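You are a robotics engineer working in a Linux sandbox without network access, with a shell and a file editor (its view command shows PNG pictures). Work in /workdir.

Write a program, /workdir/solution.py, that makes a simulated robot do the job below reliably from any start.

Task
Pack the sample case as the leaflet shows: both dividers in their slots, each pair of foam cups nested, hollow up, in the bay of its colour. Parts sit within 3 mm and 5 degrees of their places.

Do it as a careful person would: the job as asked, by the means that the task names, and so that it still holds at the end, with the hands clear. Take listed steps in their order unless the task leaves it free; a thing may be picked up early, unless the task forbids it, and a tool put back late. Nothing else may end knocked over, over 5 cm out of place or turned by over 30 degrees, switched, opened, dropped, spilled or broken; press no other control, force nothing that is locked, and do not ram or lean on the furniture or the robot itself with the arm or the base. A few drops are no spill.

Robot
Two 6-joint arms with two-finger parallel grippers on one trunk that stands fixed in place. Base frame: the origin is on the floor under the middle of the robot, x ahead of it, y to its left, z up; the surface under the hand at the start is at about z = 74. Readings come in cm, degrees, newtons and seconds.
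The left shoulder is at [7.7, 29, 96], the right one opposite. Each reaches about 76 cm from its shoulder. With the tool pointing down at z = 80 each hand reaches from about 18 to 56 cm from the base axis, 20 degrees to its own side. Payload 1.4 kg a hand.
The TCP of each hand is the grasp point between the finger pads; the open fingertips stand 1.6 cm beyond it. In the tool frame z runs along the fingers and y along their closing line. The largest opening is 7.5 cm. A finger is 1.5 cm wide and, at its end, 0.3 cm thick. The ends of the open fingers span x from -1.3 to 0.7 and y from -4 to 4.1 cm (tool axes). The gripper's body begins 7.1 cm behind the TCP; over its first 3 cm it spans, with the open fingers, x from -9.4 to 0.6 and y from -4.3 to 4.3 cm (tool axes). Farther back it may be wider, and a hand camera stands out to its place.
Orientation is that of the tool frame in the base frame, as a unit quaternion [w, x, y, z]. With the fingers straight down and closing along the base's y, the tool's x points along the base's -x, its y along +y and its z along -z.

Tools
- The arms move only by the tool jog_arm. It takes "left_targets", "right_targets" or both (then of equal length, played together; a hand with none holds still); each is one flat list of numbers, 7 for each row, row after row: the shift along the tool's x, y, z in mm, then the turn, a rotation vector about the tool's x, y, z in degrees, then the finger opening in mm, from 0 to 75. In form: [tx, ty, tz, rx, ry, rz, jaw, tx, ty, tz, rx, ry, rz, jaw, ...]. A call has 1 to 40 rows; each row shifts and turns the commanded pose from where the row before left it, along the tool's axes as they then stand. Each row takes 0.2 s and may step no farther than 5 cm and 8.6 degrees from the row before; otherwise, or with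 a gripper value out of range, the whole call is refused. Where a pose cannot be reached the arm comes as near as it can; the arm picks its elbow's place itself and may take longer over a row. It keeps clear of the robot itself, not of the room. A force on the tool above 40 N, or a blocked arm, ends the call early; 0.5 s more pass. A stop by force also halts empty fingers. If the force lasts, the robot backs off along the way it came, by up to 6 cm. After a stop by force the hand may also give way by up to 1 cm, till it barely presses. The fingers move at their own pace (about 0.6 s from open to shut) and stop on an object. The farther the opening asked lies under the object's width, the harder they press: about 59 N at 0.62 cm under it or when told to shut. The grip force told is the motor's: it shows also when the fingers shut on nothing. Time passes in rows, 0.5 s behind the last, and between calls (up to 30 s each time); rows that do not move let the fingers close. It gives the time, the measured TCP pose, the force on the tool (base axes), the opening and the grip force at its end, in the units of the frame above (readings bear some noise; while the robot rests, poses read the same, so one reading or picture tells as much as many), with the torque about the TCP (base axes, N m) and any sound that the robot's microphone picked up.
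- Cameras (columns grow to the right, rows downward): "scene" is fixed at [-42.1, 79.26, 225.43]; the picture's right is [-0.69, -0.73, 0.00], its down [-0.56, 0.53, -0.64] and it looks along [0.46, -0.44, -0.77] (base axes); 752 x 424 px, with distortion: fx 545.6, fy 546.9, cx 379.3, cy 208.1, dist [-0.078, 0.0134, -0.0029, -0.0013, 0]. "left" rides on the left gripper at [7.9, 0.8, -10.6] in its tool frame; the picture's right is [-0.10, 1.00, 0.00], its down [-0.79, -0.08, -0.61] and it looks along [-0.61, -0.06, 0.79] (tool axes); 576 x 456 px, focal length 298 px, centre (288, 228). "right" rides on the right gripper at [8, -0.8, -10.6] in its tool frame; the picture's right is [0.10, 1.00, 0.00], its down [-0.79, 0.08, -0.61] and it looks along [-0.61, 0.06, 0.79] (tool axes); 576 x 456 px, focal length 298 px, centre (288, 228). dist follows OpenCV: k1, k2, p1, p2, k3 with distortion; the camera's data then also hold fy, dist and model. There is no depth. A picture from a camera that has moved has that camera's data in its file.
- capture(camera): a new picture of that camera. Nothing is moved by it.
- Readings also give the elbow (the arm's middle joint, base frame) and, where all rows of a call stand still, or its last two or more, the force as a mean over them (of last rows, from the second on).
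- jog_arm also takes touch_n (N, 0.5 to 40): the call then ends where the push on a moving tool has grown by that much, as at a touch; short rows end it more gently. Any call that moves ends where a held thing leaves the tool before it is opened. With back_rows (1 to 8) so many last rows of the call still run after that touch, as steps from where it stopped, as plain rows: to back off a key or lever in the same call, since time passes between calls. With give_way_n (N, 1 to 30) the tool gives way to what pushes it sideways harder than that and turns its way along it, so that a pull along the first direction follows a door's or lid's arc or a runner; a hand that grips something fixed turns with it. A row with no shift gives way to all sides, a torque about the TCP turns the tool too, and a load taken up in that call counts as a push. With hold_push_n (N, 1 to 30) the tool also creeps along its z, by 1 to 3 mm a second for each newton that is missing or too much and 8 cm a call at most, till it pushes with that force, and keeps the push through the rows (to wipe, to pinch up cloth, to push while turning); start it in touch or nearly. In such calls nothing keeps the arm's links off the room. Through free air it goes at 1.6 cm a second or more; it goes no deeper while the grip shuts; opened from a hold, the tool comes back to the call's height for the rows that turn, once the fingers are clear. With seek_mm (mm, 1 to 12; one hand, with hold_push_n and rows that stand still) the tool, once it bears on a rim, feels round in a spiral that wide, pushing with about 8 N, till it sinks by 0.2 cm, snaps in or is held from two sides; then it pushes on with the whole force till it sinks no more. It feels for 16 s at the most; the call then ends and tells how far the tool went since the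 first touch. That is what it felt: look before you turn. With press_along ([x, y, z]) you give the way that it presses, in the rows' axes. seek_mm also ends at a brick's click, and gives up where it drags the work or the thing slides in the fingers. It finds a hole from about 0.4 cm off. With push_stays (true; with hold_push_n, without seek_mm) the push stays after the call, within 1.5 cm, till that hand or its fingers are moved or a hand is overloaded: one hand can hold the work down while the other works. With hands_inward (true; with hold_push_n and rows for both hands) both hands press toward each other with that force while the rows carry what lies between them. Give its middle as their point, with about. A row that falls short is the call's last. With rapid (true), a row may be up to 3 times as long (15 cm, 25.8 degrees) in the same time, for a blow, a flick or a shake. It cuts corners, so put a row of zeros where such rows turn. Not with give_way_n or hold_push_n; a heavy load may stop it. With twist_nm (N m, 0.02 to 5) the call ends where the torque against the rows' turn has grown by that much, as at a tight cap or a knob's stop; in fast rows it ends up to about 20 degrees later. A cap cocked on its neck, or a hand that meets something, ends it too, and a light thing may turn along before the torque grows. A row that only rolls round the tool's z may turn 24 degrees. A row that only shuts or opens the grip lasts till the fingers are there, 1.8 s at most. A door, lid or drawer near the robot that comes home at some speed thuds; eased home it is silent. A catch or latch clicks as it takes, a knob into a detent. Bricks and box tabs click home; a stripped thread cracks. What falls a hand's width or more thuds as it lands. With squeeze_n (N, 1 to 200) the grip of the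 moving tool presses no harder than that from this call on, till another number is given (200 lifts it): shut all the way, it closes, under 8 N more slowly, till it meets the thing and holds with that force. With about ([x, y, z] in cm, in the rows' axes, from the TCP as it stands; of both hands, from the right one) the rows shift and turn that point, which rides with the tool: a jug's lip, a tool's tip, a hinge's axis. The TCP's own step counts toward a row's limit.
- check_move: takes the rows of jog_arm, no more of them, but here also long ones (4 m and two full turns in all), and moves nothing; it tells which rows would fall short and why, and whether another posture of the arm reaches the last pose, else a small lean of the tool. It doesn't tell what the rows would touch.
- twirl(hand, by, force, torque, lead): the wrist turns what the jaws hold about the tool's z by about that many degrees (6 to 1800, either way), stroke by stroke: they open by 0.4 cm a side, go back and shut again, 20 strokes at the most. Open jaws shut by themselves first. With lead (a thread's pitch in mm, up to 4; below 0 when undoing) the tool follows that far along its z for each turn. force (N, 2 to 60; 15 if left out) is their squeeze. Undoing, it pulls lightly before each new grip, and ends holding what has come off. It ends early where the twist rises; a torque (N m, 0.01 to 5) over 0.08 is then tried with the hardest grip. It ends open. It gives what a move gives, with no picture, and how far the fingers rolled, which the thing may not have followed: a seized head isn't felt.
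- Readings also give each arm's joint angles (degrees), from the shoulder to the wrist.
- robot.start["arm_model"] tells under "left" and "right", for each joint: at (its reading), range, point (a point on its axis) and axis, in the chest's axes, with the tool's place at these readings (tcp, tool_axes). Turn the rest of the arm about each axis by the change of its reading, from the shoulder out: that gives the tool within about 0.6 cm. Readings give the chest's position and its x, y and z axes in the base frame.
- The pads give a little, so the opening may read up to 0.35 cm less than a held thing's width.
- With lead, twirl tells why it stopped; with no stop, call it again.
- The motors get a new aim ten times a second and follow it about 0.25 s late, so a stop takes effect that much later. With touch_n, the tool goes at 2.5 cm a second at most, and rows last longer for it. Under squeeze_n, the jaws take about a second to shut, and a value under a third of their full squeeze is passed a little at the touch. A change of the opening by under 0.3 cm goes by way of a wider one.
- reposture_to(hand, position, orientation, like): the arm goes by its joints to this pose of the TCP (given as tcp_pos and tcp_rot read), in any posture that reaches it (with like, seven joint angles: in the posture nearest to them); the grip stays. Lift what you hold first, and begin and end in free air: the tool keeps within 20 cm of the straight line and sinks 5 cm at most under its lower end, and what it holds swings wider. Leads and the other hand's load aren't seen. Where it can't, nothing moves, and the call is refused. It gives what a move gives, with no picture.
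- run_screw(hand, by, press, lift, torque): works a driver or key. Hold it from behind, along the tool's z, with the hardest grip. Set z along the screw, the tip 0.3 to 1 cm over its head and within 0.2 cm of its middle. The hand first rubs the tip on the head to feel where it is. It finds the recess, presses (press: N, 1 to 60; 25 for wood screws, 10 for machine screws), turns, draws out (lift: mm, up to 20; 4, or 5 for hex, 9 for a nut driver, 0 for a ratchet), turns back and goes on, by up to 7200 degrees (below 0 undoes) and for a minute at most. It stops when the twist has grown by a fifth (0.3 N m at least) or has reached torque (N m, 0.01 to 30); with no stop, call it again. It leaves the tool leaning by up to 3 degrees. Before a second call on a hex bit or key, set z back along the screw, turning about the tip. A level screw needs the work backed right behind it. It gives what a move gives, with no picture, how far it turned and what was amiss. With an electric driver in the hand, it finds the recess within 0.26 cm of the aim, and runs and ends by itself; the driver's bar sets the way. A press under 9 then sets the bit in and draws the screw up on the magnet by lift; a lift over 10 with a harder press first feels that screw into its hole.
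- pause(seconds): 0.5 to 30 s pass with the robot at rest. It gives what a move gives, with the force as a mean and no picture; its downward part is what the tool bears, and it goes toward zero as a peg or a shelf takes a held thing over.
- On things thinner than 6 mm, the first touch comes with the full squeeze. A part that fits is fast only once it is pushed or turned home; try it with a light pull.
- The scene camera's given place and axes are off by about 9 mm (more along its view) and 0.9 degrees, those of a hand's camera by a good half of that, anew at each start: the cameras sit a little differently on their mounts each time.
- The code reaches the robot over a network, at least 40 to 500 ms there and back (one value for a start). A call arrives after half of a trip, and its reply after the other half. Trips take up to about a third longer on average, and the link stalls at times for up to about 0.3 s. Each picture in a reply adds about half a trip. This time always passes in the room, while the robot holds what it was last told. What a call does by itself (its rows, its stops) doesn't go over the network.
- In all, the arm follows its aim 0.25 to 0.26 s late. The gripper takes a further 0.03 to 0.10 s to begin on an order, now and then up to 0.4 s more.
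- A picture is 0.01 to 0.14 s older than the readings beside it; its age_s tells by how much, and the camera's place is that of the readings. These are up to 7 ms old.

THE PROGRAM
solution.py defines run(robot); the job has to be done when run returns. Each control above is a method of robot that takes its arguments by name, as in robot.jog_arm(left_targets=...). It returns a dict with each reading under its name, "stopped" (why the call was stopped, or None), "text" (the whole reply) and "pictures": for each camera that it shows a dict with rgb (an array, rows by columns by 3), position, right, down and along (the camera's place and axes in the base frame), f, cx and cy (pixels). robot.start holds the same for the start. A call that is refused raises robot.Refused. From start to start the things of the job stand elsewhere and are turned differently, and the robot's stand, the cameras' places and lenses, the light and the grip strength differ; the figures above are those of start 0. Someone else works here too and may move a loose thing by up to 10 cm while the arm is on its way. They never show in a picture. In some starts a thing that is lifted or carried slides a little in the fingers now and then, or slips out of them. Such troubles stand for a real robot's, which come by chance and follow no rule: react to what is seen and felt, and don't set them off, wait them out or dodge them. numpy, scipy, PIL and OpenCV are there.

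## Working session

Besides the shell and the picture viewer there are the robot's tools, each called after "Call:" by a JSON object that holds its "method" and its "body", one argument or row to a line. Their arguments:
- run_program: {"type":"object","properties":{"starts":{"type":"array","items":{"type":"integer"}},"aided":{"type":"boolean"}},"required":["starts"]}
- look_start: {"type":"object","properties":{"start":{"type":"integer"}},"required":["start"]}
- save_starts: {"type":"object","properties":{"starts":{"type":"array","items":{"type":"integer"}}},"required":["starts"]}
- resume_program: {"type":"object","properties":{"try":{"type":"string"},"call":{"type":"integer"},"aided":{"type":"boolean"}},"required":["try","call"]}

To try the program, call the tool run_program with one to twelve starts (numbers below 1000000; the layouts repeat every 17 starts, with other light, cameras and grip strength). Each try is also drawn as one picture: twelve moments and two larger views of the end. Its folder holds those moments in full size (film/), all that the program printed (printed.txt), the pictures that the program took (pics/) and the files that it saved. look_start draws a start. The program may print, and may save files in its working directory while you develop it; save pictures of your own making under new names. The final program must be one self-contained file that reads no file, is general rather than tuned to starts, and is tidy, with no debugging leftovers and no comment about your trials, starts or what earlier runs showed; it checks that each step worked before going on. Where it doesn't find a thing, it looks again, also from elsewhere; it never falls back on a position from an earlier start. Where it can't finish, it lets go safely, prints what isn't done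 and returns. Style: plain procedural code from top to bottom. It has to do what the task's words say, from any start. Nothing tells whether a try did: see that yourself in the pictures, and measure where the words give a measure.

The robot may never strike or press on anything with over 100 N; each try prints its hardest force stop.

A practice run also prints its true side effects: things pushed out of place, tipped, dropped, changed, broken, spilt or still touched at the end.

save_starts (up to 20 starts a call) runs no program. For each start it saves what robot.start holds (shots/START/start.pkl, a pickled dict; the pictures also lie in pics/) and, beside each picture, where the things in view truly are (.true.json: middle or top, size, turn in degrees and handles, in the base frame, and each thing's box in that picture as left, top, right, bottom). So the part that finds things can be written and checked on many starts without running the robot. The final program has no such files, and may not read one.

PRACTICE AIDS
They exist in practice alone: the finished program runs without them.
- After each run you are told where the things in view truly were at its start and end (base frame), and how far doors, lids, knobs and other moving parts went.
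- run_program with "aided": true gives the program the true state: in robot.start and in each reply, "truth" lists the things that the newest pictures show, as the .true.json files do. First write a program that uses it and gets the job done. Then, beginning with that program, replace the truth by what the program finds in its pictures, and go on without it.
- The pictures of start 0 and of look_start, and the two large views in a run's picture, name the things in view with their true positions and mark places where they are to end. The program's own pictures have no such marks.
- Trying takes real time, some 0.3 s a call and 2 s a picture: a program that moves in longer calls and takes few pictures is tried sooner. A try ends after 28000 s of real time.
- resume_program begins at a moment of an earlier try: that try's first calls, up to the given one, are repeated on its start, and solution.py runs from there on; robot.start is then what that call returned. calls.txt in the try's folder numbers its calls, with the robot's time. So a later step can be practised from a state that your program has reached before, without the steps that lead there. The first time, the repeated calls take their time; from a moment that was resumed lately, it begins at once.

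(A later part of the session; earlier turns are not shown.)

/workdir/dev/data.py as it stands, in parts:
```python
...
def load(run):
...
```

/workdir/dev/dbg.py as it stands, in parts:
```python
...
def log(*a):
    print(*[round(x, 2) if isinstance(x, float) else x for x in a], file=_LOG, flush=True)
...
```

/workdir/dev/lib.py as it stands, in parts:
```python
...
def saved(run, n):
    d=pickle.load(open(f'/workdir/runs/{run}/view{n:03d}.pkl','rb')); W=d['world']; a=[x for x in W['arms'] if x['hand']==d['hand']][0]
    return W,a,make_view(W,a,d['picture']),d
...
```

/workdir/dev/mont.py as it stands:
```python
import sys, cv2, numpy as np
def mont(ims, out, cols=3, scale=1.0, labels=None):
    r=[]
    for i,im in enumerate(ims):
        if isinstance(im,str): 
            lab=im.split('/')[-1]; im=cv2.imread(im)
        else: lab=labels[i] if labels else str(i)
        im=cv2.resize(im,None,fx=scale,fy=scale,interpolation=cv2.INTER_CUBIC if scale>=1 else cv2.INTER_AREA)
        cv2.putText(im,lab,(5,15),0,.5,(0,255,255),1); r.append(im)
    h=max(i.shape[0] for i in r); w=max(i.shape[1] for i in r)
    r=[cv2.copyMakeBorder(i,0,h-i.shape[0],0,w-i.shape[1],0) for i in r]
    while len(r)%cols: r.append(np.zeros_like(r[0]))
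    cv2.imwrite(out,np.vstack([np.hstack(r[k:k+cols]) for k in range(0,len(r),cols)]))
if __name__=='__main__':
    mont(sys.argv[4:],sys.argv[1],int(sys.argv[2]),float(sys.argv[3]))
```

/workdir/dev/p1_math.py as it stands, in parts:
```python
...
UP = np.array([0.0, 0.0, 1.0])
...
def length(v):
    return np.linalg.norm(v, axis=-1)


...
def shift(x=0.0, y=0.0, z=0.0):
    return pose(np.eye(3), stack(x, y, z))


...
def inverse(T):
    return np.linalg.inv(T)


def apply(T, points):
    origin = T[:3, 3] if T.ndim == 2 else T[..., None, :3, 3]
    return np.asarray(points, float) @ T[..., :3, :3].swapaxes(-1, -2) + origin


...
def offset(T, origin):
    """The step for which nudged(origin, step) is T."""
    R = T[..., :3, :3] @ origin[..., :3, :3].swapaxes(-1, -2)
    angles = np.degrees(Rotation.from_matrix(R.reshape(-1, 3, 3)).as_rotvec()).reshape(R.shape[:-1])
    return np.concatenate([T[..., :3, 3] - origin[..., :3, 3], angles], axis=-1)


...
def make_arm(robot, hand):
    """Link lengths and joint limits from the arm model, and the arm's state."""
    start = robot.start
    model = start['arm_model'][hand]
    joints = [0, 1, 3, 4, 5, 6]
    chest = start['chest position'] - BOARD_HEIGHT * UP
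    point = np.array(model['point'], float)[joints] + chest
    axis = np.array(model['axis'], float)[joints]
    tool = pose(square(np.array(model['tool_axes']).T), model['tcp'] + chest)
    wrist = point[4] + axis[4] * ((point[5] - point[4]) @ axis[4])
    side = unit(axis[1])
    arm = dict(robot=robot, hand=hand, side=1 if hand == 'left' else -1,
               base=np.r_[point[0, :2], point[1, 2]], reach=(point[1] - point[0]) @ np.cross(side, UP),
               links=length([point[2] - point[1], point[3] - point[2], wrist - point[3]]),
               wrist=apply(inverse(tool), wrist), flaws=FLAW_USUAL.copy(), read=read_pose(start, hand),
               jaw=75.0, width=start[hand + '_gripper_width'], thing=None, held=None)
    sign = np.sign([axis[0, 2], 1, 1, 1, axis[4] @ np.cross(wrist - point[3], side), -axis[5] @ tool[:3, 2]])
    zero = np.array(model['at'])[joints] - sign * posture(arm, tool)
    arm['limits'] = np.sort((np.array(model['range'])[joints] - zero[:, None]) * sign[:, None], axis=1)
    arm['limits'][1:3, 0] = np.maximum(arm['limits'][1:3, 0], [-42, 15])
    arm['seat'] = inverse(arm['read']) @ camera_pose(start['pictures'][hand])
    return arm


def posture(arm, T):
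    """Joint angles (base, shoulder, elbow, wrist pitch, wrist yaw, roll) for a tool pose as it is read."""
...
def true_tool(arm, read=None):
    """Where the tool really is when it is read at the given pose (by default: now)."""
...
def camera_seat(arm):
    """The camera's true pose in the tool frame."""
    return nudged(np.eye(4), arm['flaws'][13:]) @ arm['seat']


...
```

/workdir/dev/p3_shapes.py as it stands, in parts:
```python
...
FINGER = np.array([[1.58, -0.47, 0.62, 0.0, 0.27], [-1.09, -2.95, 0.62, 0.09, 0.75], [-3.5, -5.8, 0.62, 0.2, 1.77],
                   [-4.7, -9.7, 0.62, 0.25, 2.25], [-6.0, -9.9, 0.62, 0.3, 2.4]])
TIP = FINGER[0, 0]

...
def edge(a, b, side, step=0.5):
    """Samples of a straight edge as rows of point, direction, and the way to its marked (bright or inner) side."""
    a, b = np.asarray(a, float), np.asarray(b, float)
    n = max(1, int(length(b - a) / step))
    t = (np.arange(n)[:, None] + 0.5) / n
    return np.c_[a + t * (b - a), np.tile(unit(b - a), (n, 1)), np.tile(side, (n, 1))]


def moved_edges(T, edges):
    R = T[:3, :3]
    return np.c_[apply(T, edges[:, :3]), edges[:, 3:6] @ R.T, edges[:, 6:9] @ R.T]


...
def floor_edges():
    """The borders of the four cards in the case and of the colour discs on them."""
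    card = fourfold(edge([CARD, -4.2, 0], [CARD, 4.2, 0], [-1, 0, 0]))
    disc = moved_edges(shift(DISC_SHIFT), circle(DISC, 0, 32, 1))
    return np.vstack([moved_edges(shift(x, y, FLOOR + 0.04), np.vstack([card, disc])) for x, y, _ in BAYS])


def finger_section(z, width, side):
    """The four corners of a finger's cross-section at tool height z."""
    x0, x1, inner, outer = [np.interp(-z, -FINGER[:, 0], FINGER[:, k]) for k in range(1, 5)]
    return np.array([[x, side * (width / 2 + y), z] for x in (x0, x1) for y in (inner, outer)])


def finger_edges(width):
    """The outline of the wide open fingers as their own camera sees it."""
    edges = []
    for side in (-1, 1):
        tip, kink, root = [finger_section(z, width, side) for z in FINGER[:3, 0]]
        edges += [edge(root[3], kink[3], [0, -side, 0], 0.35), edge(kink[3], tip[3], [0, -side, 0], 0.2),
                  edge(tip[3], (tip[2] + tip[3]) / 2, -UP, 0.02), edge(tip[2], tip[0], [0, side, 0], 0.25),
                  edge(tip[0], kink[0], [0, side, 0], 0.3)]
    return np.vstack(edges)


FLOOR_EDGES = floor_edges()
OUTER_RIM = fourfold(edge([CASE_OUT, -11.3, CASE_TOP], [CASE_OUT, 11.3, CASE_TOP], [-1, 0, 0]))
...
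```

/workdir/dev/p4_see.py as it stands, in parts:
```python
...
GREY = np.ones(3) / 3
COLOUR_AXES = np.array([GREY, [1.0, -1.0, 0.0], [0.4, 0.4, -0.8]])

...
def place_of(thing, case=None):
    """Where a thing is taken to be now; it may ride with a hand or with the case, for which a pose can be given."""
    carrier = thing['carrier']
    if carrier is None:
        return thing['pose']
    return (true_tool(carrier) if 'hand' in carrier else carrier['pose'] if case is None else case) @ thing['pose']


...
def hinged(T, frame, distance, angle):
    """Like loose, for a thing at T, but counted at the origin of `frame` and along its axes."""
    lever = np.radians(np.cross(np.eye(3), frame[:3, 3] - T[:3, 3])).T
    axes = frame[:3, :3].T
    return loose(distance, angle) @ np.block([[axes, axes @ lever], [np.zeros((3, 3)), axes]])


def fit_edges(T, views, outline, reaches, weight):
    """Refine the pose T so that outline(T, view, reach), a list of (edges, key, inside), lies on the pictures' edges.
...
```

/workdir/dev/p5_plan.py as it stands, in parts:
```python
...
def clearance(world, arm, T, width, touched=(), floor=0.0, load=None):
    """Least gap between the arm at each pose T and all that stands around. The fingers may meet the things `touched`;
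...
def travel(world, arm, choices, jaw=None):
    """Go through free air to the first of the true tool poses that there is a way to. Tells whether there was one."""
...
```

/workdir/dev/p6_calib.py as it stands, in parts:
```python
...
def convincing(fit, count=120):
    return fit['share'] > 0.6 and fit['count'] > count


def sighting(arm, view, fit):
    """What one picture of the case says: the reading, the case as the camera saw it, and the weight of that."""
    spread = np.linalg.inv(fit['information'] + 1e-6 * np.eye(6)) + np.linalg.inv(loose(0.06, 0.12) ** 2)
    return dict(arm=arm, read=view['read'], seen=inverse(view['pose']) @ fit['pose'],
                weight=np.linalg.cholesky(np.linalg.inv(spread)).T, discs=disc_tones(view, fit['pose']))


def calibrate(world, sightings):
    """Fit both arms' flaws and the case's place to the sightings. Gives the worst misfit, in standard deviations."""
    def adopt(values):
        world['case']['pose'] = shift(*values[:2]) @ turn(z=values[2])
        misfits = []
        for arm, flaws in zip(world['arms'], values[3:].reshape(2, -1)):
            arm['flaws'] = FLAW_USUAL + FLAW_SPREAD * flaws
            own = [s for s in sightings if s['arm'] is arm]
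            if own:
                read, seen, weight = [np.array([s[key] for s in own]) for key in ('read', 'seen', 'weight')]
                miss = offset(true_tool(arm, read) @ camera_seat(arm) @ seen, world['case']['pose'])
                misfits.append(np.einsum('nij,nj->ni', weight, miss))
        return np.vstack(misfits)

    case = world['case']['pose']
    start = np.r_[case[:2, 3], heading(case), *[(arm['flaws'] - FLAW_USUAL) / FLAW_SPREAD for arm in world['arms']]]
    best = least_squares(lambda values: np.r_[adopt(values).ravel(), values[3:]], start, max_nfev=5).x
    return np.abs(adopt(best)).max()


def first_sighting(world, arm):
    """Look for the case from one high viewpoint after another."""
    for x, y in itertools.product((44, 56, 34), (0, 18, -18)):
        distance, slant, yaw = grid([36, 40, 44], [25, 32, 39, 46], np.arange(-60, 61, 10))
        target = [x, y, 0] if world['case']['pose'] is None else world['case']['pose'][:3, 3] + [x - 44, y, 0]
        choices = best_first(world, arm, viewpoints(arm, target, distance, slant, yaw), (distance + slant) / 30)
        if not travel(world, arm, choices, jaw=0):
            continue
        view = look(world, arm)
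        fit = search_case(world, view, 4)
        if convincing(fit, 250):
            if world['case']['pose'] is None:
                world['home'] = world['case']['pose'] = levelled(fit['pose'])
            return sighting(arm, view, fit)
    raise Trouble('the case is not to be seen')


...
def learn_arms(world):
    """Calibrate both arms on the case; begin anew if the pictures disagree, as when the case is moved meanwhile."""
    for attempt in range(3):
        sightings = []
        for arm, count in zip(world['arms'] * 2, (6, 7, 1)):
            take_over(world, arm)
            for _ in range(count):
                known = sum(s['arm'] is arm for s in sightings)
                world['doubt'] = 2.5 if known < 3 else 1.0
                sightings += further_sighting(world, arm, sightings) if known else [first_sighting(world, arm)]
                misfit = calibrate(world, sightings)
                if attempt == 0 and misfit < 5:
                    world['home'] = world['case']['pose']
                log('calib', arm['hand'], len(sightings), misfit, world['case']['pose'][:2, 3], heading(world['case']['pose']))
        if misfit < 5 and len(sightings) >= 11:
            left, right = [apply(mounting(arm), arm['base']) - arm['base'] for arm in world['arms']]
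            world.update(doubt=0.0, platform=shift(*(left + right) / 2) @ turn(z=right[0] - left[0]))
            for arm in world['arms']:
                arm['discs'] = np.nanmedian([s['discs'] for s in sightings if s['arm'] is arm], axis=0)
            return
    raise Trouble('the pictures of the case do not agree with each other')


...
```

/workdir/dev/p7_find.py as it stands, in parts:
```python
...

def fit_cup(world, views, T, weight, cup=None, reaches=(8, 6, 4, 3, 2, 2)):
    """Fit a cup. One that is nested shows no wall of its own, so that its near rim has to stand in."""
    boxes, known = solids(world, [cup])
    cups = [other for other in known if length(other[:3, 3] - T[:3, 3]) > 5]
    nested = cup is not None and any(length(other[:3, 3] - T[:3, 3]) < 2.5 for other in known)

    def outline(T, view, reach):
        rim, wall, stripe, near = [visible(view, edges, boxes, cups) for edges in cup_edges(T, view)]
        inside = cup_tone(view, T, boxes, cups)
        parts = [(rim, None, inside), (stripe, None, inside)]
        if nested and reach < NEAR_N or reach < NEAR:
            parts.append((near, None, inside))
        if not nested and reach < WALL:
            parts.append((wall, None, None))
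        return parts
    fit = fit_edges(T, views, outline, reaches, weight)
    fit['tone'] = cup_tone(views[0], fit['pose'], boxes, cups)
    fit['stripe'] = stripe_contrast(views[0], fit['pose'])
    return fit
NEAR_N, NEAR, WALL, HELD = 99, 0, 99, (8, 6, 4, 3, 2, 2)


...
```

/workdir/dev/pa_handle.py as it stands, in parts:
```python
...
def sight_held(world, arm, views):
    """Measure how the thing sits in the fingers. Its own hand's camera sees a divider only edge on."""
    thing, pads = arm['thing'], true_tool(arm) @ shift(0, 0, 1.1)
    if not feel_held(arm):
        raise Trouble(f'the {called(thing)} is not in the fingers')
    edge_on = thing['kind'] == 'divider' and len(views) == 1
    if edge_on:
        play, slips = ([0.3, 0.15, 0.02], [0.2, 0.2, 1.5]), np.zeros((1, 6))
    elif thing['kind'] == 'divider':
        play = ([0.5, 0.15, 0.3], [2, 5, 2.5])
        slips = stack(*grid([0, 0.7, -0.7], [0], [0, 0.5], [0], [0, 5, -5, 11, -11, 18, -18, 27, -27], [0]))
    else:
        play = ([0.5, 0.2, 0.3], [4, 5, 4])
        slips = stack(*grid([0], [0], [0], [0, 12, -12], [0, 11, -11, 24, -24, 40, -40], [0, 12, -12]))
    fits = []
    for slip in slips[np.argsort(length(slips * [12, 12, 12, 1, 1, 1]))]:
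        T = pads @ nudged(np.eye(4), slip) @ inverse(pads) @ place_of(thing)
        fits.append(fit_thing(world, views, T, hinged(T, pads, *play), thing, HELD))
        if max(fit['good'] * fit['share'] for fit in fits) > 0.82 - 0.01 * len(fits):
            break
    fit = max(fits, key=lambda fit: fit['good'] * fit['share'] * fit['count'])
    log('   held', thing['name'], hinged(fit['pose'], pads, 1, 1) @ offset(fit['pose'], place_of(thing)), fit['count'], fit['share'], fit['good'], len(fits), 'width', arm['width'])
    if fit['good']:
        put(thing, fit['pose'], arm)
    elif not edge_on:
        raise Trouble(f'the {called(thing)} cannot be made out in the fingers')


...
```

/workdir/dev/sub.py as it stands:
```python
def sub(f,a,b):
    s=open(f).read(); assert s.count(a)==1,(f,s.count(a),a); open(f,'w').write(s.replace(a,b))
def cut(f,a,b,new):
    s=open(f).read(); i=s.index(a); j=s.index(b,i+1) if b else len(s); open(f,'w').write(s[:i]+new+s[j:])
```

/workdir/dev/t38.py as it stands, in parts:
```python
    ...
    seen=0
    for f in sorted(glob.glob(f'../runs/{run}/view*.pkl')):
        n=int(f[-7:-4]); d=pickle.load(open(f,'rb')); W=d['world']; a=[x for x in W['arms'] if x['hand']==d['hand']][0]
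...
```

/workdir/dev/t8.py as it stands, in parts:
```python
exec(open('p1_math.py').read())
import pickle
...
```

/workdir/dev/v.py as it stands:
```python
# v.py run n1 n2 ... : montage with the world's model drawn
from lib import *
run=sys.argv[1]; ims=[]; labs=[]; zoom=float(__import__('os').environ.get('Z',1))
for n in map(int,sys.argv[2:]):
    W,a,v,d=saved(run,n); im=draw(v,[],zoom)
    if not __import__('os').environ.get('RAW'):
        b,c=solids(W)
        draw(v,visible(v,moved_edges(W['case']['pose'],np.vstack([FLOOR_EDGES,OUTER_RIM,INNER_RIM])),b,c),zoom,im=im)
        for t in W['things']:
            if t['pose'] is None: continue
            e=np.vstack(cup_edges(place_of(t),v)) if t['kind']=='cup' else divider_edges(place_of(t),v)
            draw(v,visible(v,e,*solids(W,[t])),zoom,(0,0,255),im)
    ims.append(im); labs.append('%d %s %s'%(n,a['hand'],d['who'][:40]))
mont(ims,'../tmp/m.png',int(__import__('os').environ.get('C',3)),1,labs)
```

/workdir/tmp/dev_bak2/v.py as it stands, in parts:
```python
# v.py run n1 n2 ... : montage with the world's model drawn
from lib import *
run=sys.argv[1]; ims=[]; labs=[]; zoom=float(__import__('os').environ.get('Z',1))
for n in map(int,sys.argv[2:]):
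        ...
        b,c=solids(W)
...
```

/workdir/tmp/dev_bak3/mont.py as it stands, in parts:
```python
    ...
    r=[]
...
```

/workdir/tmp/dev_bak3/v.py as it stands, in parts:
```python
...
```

```bash
cd /workdir/dev; RAW=1 Z=1.5 C=2 python3 v.py 017_start0 200 201 202 214; python3 - <<'E'
from lib import *
for n in (200,201,202,203,204,205,208,213,214,215):
    W,a,v,d=saved('017_start0',n); print(n,d['who'][:20],a['width'],[(x['centre'],x['tilt'],x['yaw']) for x in d['truth'] if x['name']=='foam cup'])
E
```

```text
200 sight_resting<pick_u 0.8 [([51.6, 1.4, 77.7], 3, -90.0), ([51.7, 1.4, 77.0], 0, 89.0), ([51.9, -10.3, 77.6], 1, -90.0), ([51.9, -10.3, 77.0], 0, -91.0), ([40.3, 1.3, 77.0], 0, 86.0), ([40.3, 1.3, 77.6], 0, -94.0), ([40.3, -10.4, 77.0], 0, -90.0), ([32.1, -38.7, 76.6], 0, -110.0)]
201 pick_up<take<next_st 0.28 [([51.6, 1.4, 77.7], 3, -90.0), ([51.7, 1.4, 77.0], 0, 89.0), ([51.9, -10.3, 77.6], 1, -90.0), ([51.9, -10.3, 77.0], 0, -91.0), ([40.6, 1.4, 82.7], 5, 83.0), ([40.5, 1.3, 83.4], 5, -97.0), ([40.3, -10.4, 77.0], 0, -90.0), ([32.1, -38.7, 76.6], 0, -110.0)]
202 sight_work<set_down< 0.28 [([51.6, 1.4, 77.7], 3, -90.0), ([51.7, 1.4, 77.0], 0, 89.0), ([51.9, -10.3, 77.6], 1, -90.0), ([51.9, -10.3, 77.0], 0, -91.0), ([40.2, 17.4, 82.7], 1, 91.0), ([40.2, 17.3, 83.4], 0, -89.0), ([40.3, -10.4, 77.0], 0, -90.0), ([32.1, -38.7, 76.6], 0, -110.0)]
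203 sight_work<steer<set 0.28 [([51.6, 1.4, 77.7], 3, -90.0), ([51.7, 1.4, 77.0], 0, 89.0), ([51.9, -10.3, 77.6], 1, -90.0), ([51.9, -10.3, 77.0], 0, -91.0), ([40.1, 17.1, 81.4], 1, 91.0), ([40.1, 17.1, 82.0], 1, -89.0), ([40.3, -10.4, 77.0], 0, -90.0), ([32.1, -38.7, 76.6], 0, -110.0)]
204 sight_work<steer<set 0.28 [([51.6, 1.4, 77.7], 3, -90.0), ([51.7, 1.4, 77.0], 0, 89.0), ([51.9, -10.3, 77.6], 1, -90.0), ([51.9, -10.3, 77.0], 0, -91.0), ([40.3, 17.4, 76.8], 1, 90.0), ([40.3, 17.3, 77.5], 0, -90.0), ([40.3, -10.4, 77.0], 0, -90.0), ([32.1, -38.7, 76.6], 0, -110.0)]
205 look_at<inspect_clos 0.0 [([51.6, 1.4, 77.7], 2, -90.0), ([51.7, 1.4, 77.0], 0, 89.0), ([51.9, -10.3, 77.6], 1, -90.0), ([51.9, -10.3, 77.0], 0, -91.0), ([40.6, 17.9, 76.6], 0, 91.0), ([40.6, 17.9, 77.2], 1, -89.0), ([40.3, -10.4, 77.0], 0, -90.0), ([32.1, -38.7, 76.6], 0, -110.0)]
208 sight_resting<pick_u 1.99 [([51.6, 1.4, 77.7], 2, -90.0), ([51.7, 1.4, 77.0], 0, 89.0), ([51.9, -10.3, 77.6], 1, -90.0), ([51.9, -10.3, 77.0], 0, -91.0), ([40.6, 17.9, 76.6], 0, 91.0), ([40.6, 17.9, 77.2], 1, -89.0), ([40.3, -10.4, 77.0], 0, -90.0), ([32.1, -38.7, 76.6], 0, -110.0)]
213 pick_up<take<next_st 0.46 [([51.6, 1.4, 77.7], 2, -90.0), ([51.7, 1.4, 77.0], 0, 89.0), ([51.9, -10.3, 77.6], 1, -90.0), ([51.9, -10.3, 77.0], 0, -91.0), ([40.7, 18.0, 82.6], 3, 92.0), ([40.6, 18.0, 83.2], 3, -88.0), ([40.3, -10.4, 77.0], 0, -90.0), ([32.1, -38.7, 76.6], 0, -110.0)]
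214 sight_work<set_down< 0.46 [([51.6, 1.4, 77.7], 2, -90.0), ([51.7, 1.4, 77.0], 0, 89.0), ([51.9, -10.3, 77.6], 1, -90.0), ([51.9, -10.3, 77.0], 0, -91.0), ([40.4, 1.4, 82.8], 2, 90.0), ([40.4, 1.4, 83.4], 2, -90.0), ([40.3, -10.4, 77.0], 0, -90.0), ([32.1, -38.7, 76.6], 0, -110.0)]
215 sight_work<steer<set 0.46 [([51.6, 1.4, 77.7], 2, -90.0), ([51.7, 1.4, 77.0], 0, 89.0), ([51.9, -10.3, 77.6], 1, -90.0), ([51.9, -10.3, 77.0], 0, -91.0), ([40.1, 1.4, 81.8], 1, 90.0), ([40.1, 1.4, 82.3], 1, -90.0), ([40.3, -10.4, 77.0], 0, -90.0), ([32.1, -38.7, 76.6], 0, -110.0)]
```

View /workdir/tmp/m.png

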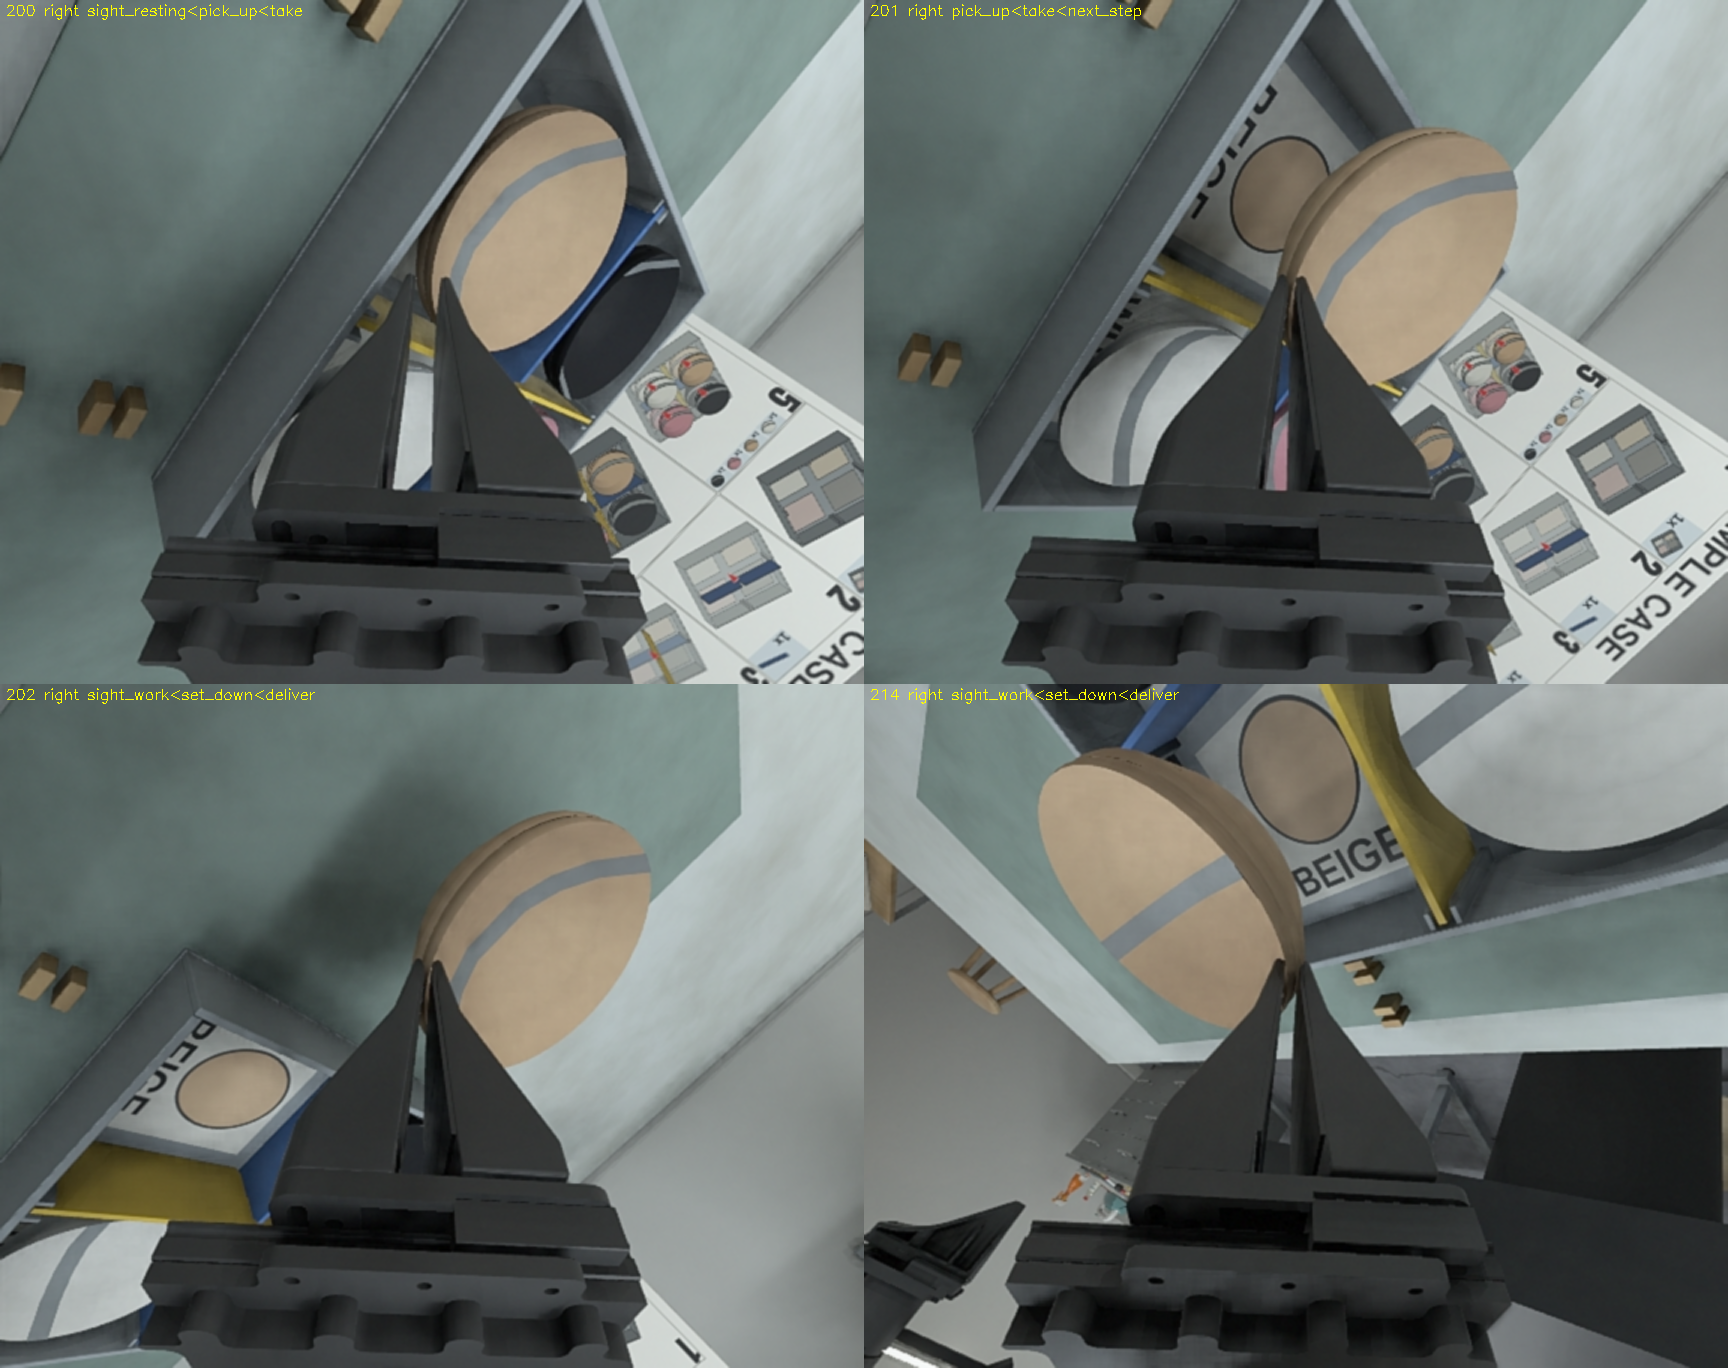

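```bash
cd /workdir/dev; python3 - <<'E'
from sub import *
# finger calibration
cut('p3_shapes.py','def finger_edges','FLOOR_EDGES = ','''def finger_edges():
    """The outline of the wide open fingers as their own camera sees it."""
    edges = []
    for side in (-1, 1):
        tip, kink, root = [finger_section(z, WIDE, side) for z in FINGER[:3, 0]]
        edges += [edge(root[3], kink[3], [0, -side, 0], 0.35), edge(kink[3], tip[3], [0, -side, 0], 0.2),
                  edge(tip[3], (tip[2] + tip[3]) / 2, -UP, 0.02), edge(tip[2], tip[0], [0, side, 0], 0.25),
                  edge(tip[0], kink[0], [0, side, 0], 0.3)]
    return np.vstack(edges)


''')
sub('p3_shapes.py','TIP = FINGER[0, 0]','TIP, WIDE = FINGER[0, 0], 7.5')
sub('p3_shapes.py','FLOOR_EDGES = floor_edges()','FLOOR_EDGES, FINGER_EDGES = floor_edges(), finger_edges()')
sub('p1_math.py',"thing=None, held=None)","thing=None, tips=None)")
sub('p6_calib.py',"return dict(arm=arm, read=view['read'], seen","return dict(arm=arm, view=view, read=view['read'], seen")
sub('p6_calib.py','''                misfits.append(np.einsum('nij,nj->ni', weight, miss))
        return np.vstack(misfits)
''','''                misfits.append(np.einsum('nij,nj->ni', weight, miss).ravel())
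            if arm['tips'] is not None:
                misfits.append((apply(camera_seat(arm), arm['tips']) - TIP * UP) / 0.03)
        return np.concatenate(misfits)
''')
sub('p6_calib.py','adopt(values).ravel()','adopt(values)')
sub('p6_calib.py','''def first_sighting''','''def measure_tips(arm, sightings):
    """Note where, counted from the camera, the pictures show the middle between the open fingertips."""
    views = [dict(s['view'], pose=camera_seat(arm)) for s in sightings if s['arm'] is arm]
    fit = fit_edges(np.eye(4), views, lambda T, view, reach: [(moved_edges(T, FINGER_EDGES), -GREY, None)],
                    (14, 10, 7, 5, 3, 2, 2), hinged(np.eye(4), shift(z=1), 0.5, 0.1))
    log('tips', arm['hand'], offset(fit['pose'], np.eye(4)), fit['count'], fit['share'])
    arm['tips'] = apply(inverse(camera_seat(arm)) @ fit['pose'], TIP * UP) if convincing(fit) else None


def first_sighting''')
sub('p6_calib.py',"travel(world, arm, choices, jaw=0)","travel(world, arm, choices, jaw=10 * WIDE)")
sub('p6_calib.py','''        if misfit < 5 and len(sightings) >= 11:
''','''        for arm in world['arms']:
            measure_tips(arm, sightings)
        if calibrate(world, sightings) < 5 and len(sightings) >= 11 and all(arm['tips'] is not None for arm in world['arms']):
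''')
sub('p6_calib.py','''Calibrate both arms on the case; begin''','''Calibrate both arms on the case and on their own fingers; begin''')
# cup fit
sub('p7_find.py','''        if nested and reach < NEAR_N or reach < NEAR:
            parts.append((near, None, inside))
        if not nested and reach < WALL:
''','''        if reach < (5 if nested else 3):
            parts.append((near, None, inside))
        if reach < 10 and not nested:
''')
sub('p7_find.py','''NEAR_N, NEAR, WALL, HELD = 99, 0, 99, (8, 6, 4, 3, 2, 2)
''','')
sub('p7_find.py','''def fit_cup(world, views, T, weight, cup=None, reaches=(8, 6, 4, 3, 2, 2)):''','''def fit_cup(world, views, T, weight, cup=None, reaches=NARROW):''')
sub('p9_track.py','reaches=(8, 6, 4, 3, 2, 2)','reaches=NARROW')
sub('p4_see.py','''COLOUR_AXES = ''','''# How many pixels away edges are sought in the successive rounds of a fit.
NARROW, BROAD = (8, 6, 4, 3, 2, 2), (22, 14, 9, 6, 4, 3, 2, 2)
COLOUR_AXES = ''')
sub('pa_handle.py',"hinged(T, pads, *play), thing, HELD))","hinged(T, pads, *play), thing, BROAD if thing['kind'] == 'cup' else NARROW))")
E
sed -i 's/^variants={.*/variants={"a":{},/; /^.[bcd].:dict/d' t39.py; grep -n "" ../runs/017_start5/log.txt | sed -n 88,135p | cut -c1-160;  grep -n "" ../runs/017_start5/calls.txt | grep -v capture | cut -c1-220 | sed -n '/leaves\|left the/,+1p' | head
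```

```text
88:   held blue [ 0.02  0.02 -0.02 -0.15  0.13 -0.  ] 139 0.95 True 1 width 0.26
89:   at 4.85 miss 0.12 [-0.04  0.1  -0.02  0.13  0.08  0.01] tool [-0.07  0.09 -0.06  0.13  0.27 -0.06]
90:[view 31] left sight_work<steer<set_down
91:   case [-0.03 -0.07  0.   -0.03 -0.03 -0.07] 491 0.98 0.97 1
92:[view 32] right sight_work<steer<set_down
93:   case [-0.03  0.01 -0.08 -0.14  0.12 -0.32] 300 0.95 0.93 1
94:   held blue [-0.01 -0.04  0.01  0.02 -0.14 -0.  ] 136 0.93 True 1 width 0.26
95:   at 4.85 miss 0.07 [ 0.01  0.06 -0.04  0.1   0.06  0.02] tool [ 0.01  0.   -0.02  0.21  0.01 -0.07]
96:[view 33] left sight_work<steer<set_down
97:   case [-0.01 -0.01 -0.03 -0.03 -0.02  0.02] 482 0.99 0.98 1
98:[view 34] right sight_work<steer<set_down
99:   case [-0.02  0.02 -0.06 -0.09  0.27 -0.33] 307 0.85 0.74 1
100:   held blue [-0.01 -0.01 -0.01  0.93 -0.06 -0.05] 123 0.88 True 1 width 0.26
101:   at 3.8 miss 0.15 [ 0.    0.01  0.16 -0.4   0.68 -0.03] tool [ 0.01  0.04  0.09 -0.38 -0.27  0.02]
102:[view 35] left sight_work<steer<set_down
103:   case [-0.04 -0.05  0.01  0.04 -0.03 -0.13] 428 0.98 0.97 1
104:[view 36] right sight_work<steer<set_down
105:   case [ 0.02  0.08 -0.08 -0.11  0.34 -0.13] 272 0.83 0.76 1
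106:   held blue [ 0.01  0.01 -0.05  0.98  0.17 -0.21] 106 0.85 True 1 width 0.26
107:   at 1.8 miss 0.12 [ 0.02 -0.05  0.08 -0.1   1.56  0.07] tool [ 0.03 -0.12  0.04 -0.25  0.54 -0.18]
108:[view 37] left sight_work<steer<set_down
109:   case [ 0.02 -0.01 -0.   -0.14 -0.1  -0.05] 396 0.98 0.96 1
110:[view 38] right sight_work<steer<set_down
111:   case [-0.    0.08 -0.07 -0.    0.31 -0.06] 283 0.88 0.85 1
112:   held blue [-0.03 -0.    0.01 -0.46 -0.07  0.14] 101 0.93 True 1 width 0.28
113:   at 0 miss 0.08 [-0.01  0.01 -0.06  0.14 -0.69  0.19] tool [-0.02  0.04 -0.05  0.07 -0.32  0.24]
114:[view 39] left look_at<inspect_closely<next_step
115:   case [ 0.05  0.1   0.08 -0.01  0.19  0.3 ] 499 0.98 0.95 1
116:INSPECT blue divider 0 True [0.11 0.07] [-0.08  0.06  0.01  0.92  0.69 -0.3 ] 81 0.93
117:move yellow divider left 8.62
118:[view 40] left sight_resting<pick_up<take
119:   resting yellow [ 0.13  0.12 -0.06  0.04  0.13  0.18] 68 0.92 True
120:[view 41] left sight_resting<pick_up<take
121:   resting yellow [ 0.03  0.08 -0.04  0.02  0.07 -0.01] 63 0.94 True
122:   at grip [ 0.33 -0.1  -0.06  0.11 -0.87 -0.22] 0.48
123:[view 42] left pick_up<take<next_step
124:   held yellow [-0.    0.02 -0.   -0.01  0.   -2.09] 13 0.54 False 1 width 0.24
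125:   deliver [inf  0.]
126:TROUBLE the left arm did not get where it was sent (stopped in row 13 (left hand): the held thing left the tool; the commanded pose is now the measured one)
127:[view 43] left look_at<find_case<review
128:   case [ 0.05  0.08 -0.03  0.12 -0.12  0.08] 545 0.99 0.97 1
129:INSPECT blue divider 0 True [0.03 0.04] [-0.02  0.03 -0.    0.01 -0.03  0.06] 90 0.98
130:   noticed black 0.19 [40.54 25.6  -0.08] 0.01
131:   noticed beige 0.23 [ 41.19 -17.62  -0.04] 0.0
132:   noticed white 0.31 [47.91 38.97  0.02] 0.02
133:[view 44] left look_at<survey<next_step
134:   noticed black 0.18 [40.38 25.55 -0.16] 0.0
135:   noticed beige 0.33 [ 40.88 -17.69  -0.11] 0.0
```

```bash
cd /workdir/dev; python3 - <<'E'
from lib import *
for n in (40,41,42,43):
    W,a,v,d=saved('017_start5',n); print(n,d['who'][:20],a['width'],[(x['centre'],x['tilt'],x['yaw'],x['size']) for x in d['truth'] if x['name']=='slotted divider'], true_tool(a)[:3,3], place_of(W['things'][1])[:3,3] if W['things'][1]['pose'] is not None else None)
W,a,v,d=saved('017_start5',41); T=place_of(W['things'][1]); print(inverse(T)@true_tool(a)); print(W['platform'], W['case']['pose'][:3,3])
E
Z=1.3 C=2 python3 v.py 017_start5 40 41 42 43; ls ../runs/017_start5/film | head -20
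```

```text
40 sight_resting<pick_u 1.49 [([36.0, 5.5, 77.4], 0, -90.0, [22.5, 0.3, 4.4]), ([17.7, 5.5, 77.0], 0, -90.0, [22.5, 0.3, 4.4])] [20.36  9.72  8.4 ] [18.86  5.66  2.34]
41 sight_resting<pick_u 1.49 [([36.0, 5.5, 77.4], 0, -90.0, [22.5, 0.3, 4.4]), ([17.7, 5.5, 77.0], 0, -90.0, [22.5, 0.3, 4.4])] [19.91  9.56  6.48] [18.99  5.78  2.28]
42 pick_up<take<next_st 0.24 [([36.0, 5.5, 77.4], 0, -90.0, [22.5, 0.3, 4.4]), ([19.0, 7.0, 83.4], 29, -97.0, [22.5, 0.3, 4.4])] [21.72  9.97 12.46] [20.82  6.63 10.01]
43 look_at<find_case<re 0.0 [([36.0, 5.5, 77.4], 0, -90.0, [22.5, 0.3, 4.4]), ([20.3, 6.2, 76.3], 90, -86.0, [22.5, 0.3, 4.4])] [37.41  7.09 20.29] None
[[ 0.98  0.   -0.17  3.79]
 [ 0.06 -0.94  0.34 -0.9 ]
 [-0.16 -0.34 -0.93  4.2 ]
 [ 0.    0.    0.    1.  ]]
[[ 1.   -0.01  0.    1.22]
 [ 0.01  1.    0.   -0.  ]
 [ 0.    0.    1.    0.08]
 [ 0.    0.    0.    1.  ]] [37.48  5.46  0.05]
00_0s.png
01_17s.png
02_46s.png
03_64s.png
04_83s.png
05_104s.png
06_133s.png
07_156s.png
08_184s.png
09_219s.png
10_272s.png
11_303s.png
```

View /workdir/tmp/m.png

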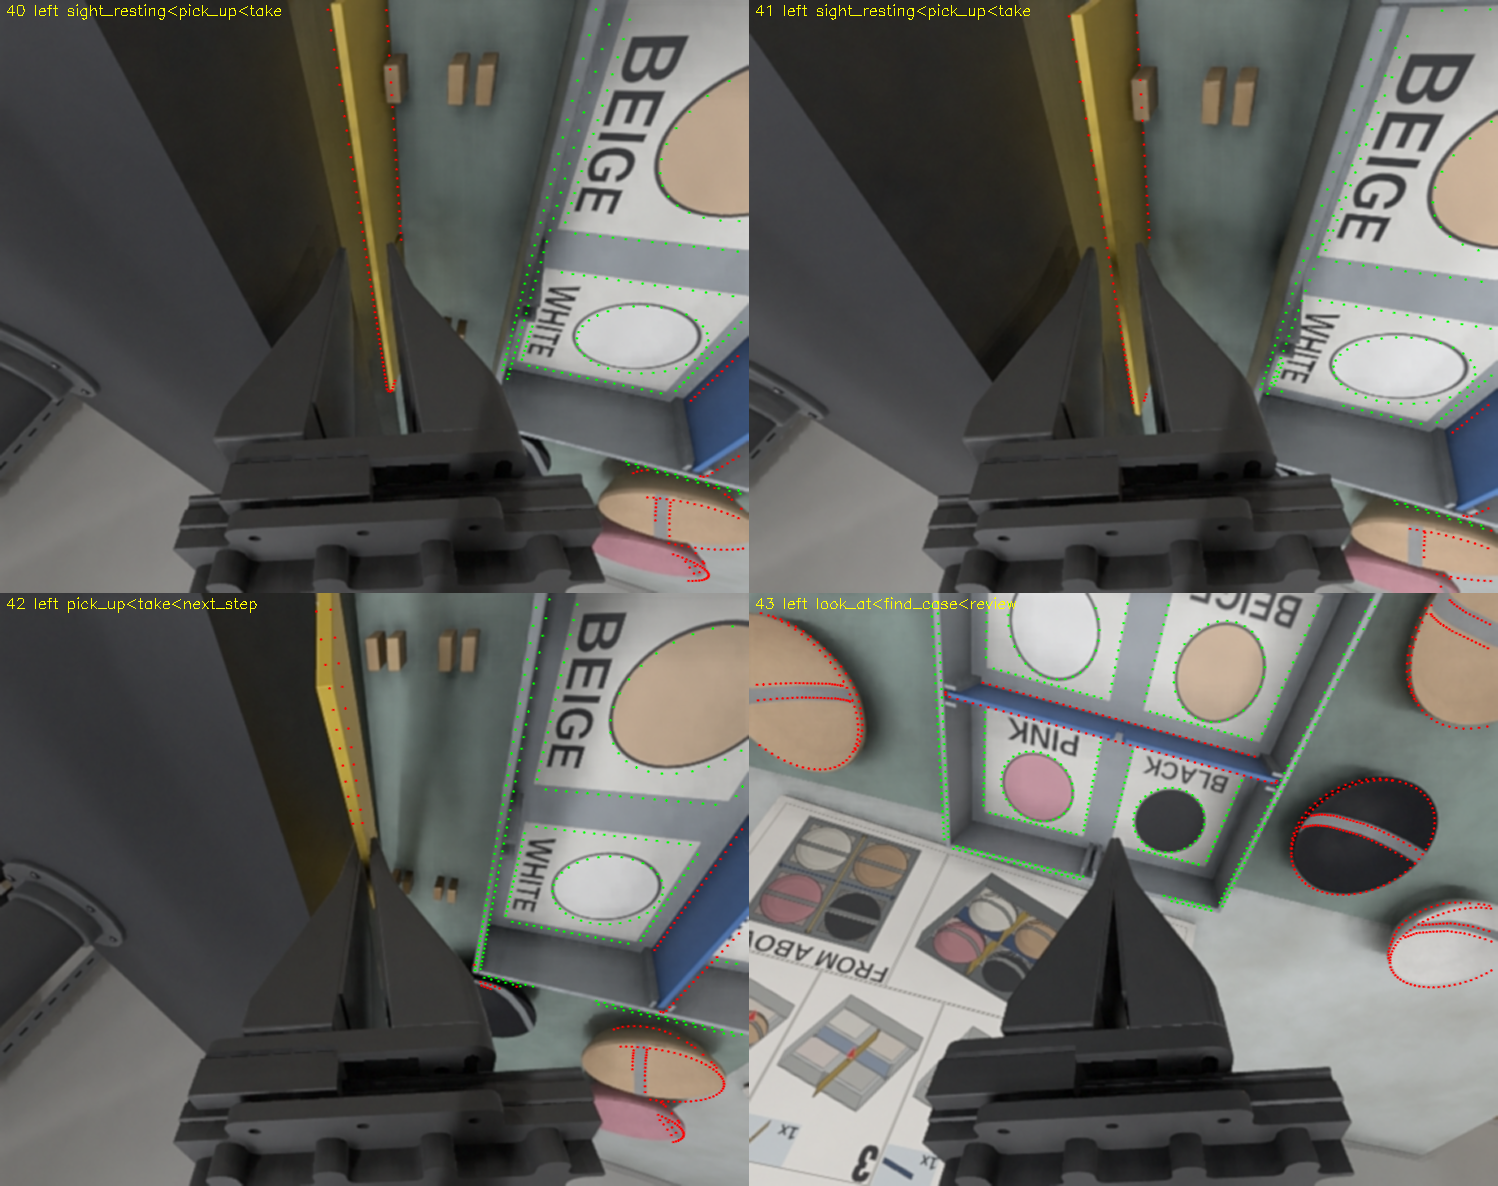

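```bash
cd /workdir/dev; sed -n 533,539p ../runs/017_start0/log.txt | cut -c1-170; grep -n -B5 -A12 "not where it was" ../runs/017_start2/log.txt | cut -c1-170; python3 - <<'E'
from lib import *
W,a,v,d=saved('017_start0',173); t=[t for t in W['things'] if t['name']=='black' and not t['packed']][0]; print(place_of(t)[:3,3], true_tool(a), posture(a,a['read']), a['limits'].T, clearance(W,a,true_tool(a)@shift(z=2),2.0,[t]))
import os
for run in sorted(os.listdir('../runs')):
    if run[:3] not in ('015','017'): continue
    last=None
    for f in sorted(glob.glob(f'../runs/{run}/view*.pkl')):
        d=pickle.load(open(f,'rb'))
        if not d['truth']: continue
        now=[(x['name'],tuple(x['centre']),x['yaw']) for x in d['truth'] if x['name']!='foam cup' or abs(x['centre'][2]-76.6)<.15]
        if last is None: known=list(now)
        else:
            for x in now:
                if not any(k[0]==x[0] and length(np.subtract(k[1],x[1]))<.35 for k in known):
                    known.append(x)
                    if x[0]!='slotted divider': print(run,f[-7:-4],d['who'][:30],x)
        last=now
E
```

```text
move black cup left 0.5
[view 172] left sight_resting<pick_up<take
   resting black [-0.09 -0.04  0.11  0.23  0.3   0.13] 129 0.95 True
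[view 173] left sight_resting<pick_up<take
   resting black [ 0.    0.11 -0.03 -0.06  0.03  0.13] 117 0.91 True
TROUBLE the fingers do not get to the black cup
[view 174] right look_at<find_case<review
328-   case [ 0.05  0.05  0.07 -0.01  0.04  0.09] 177 0.91 0.87 1
329-INSPECT black cup 1 True [0.04 0.08 0.07] [-0.07  0.02 -0.12  0.09 -0.16 -0.37] 124 0.95
330-move pink cup left 0.25
331-[view 106] left sight_resting<pick_up<take
332-   resting pink [ 0.07 -0.29 -0.22 -3.3  -3.25  0.05] 8 0.05 False
333:TROUBLE the pink cup is not where it was
334-[view 107] left look_at<find_case<review
335-   case [-0.07 -0.23 -0.04 -0.06 -0.27 -0.08] 401 0.98 0.96 1
336-INSPECT blue divider 0 True [0.05 0.05] [-0.   -0.05  0.02 -0.08 -0.06 -0.07] 72 0.97
337-INSPECT yellow divider 0 True [0.04 0.03] [-0.02  0.01  0.07 -0.07  0.06  0.15] 84 1.0
338-INSPECT black cup 1 True [0.06 0.06 0.08] [-0.05 -0.02 -0.14 -0.87 -0.35 -0.62] 126 0.95
339-INSPECT pink cup 0 True [0.2] [ 0.11 -0.18 -0.02 -0.63  0.02 -0.43] 142 0.99
340-INSPECT beige cup 0 True [0.11] [-0.11  0.05 -0.05  0.25  0.23 -0.18] 137 1.0
341-INSPECT white cup 0 True [0.19] [-0.12 -0.18 -0.03 -0.71  0.03  0.15] 115 1.0
342-   noticed beige 0.5 [ 49.37 -14.87   0.03] 0.0
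343-[view 108] left look_at<survey<next_step
344-   noticed pink 5 [28.71 40.63  0.07] 0.0
345-move pink cup left 0.36
[52.72 16.67 -0.02] [[-0.65  0.5   0.57 48.05]
 [ 0.7   0.68  0.21 12.03]
 [-0.28  0.54 -0.79  6.01]
 [ 0.    0.    0.    1.  ]] [-34.44  41.24  82.01  35.57  31.13 -12.41] [[-172.99  -42.     15.    -74.25  -88.   -118.01]
 [ 148.01  117.98  161.26  101.75   88.    117.99]] 1.2928377370509232
015_start2 098 look_at<inspect_closely<delive ('foam cup', (46.8, 32.4, 76.6), -135.0)
017_start0 141 look_at<inspect_closely<next_s ('foam cup', (38.2, 33.3, 76.6), 46.0)
017_start0 148 sight_resting<pick_up<take ('foam cup', (51.9, 17.1, 76.6), 1.0)
017_start0 156 sight_resting<pick_up<take ('foam cup', (40.1, -26.4, 76.6), -89.0)
017_start0 205 look_at<inspect_closely<next_s ('foam cup', (40.6, 17.9, 76.6), 91.0)
017_start0 227 sight_resting<pick_up<take ('foam cup', (40.4, 17.5, 76.6), 90.0)
017_start0 266 sight_resting<pick_up<take ('foam cup', (40.0, 17.2, 76.6), 90.0)
017_start0 287 look_at<find_case<review ('foam cup', (41.2, 12.1, 76.7), -105.0)
017_start2 106 sight_resting<pick_up<take ('foam cup', (29.7, 40.4, 76.6), 21.0)
017_start20 115 look_at<inspect_closely<next_s ('foam cup', (57.1, 32.4, 76.6), -135.0)
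017_start20 122 sight_resting<pick_up<take ('foam cup', (41.2, 32.4, 76.6), -90.0)
```

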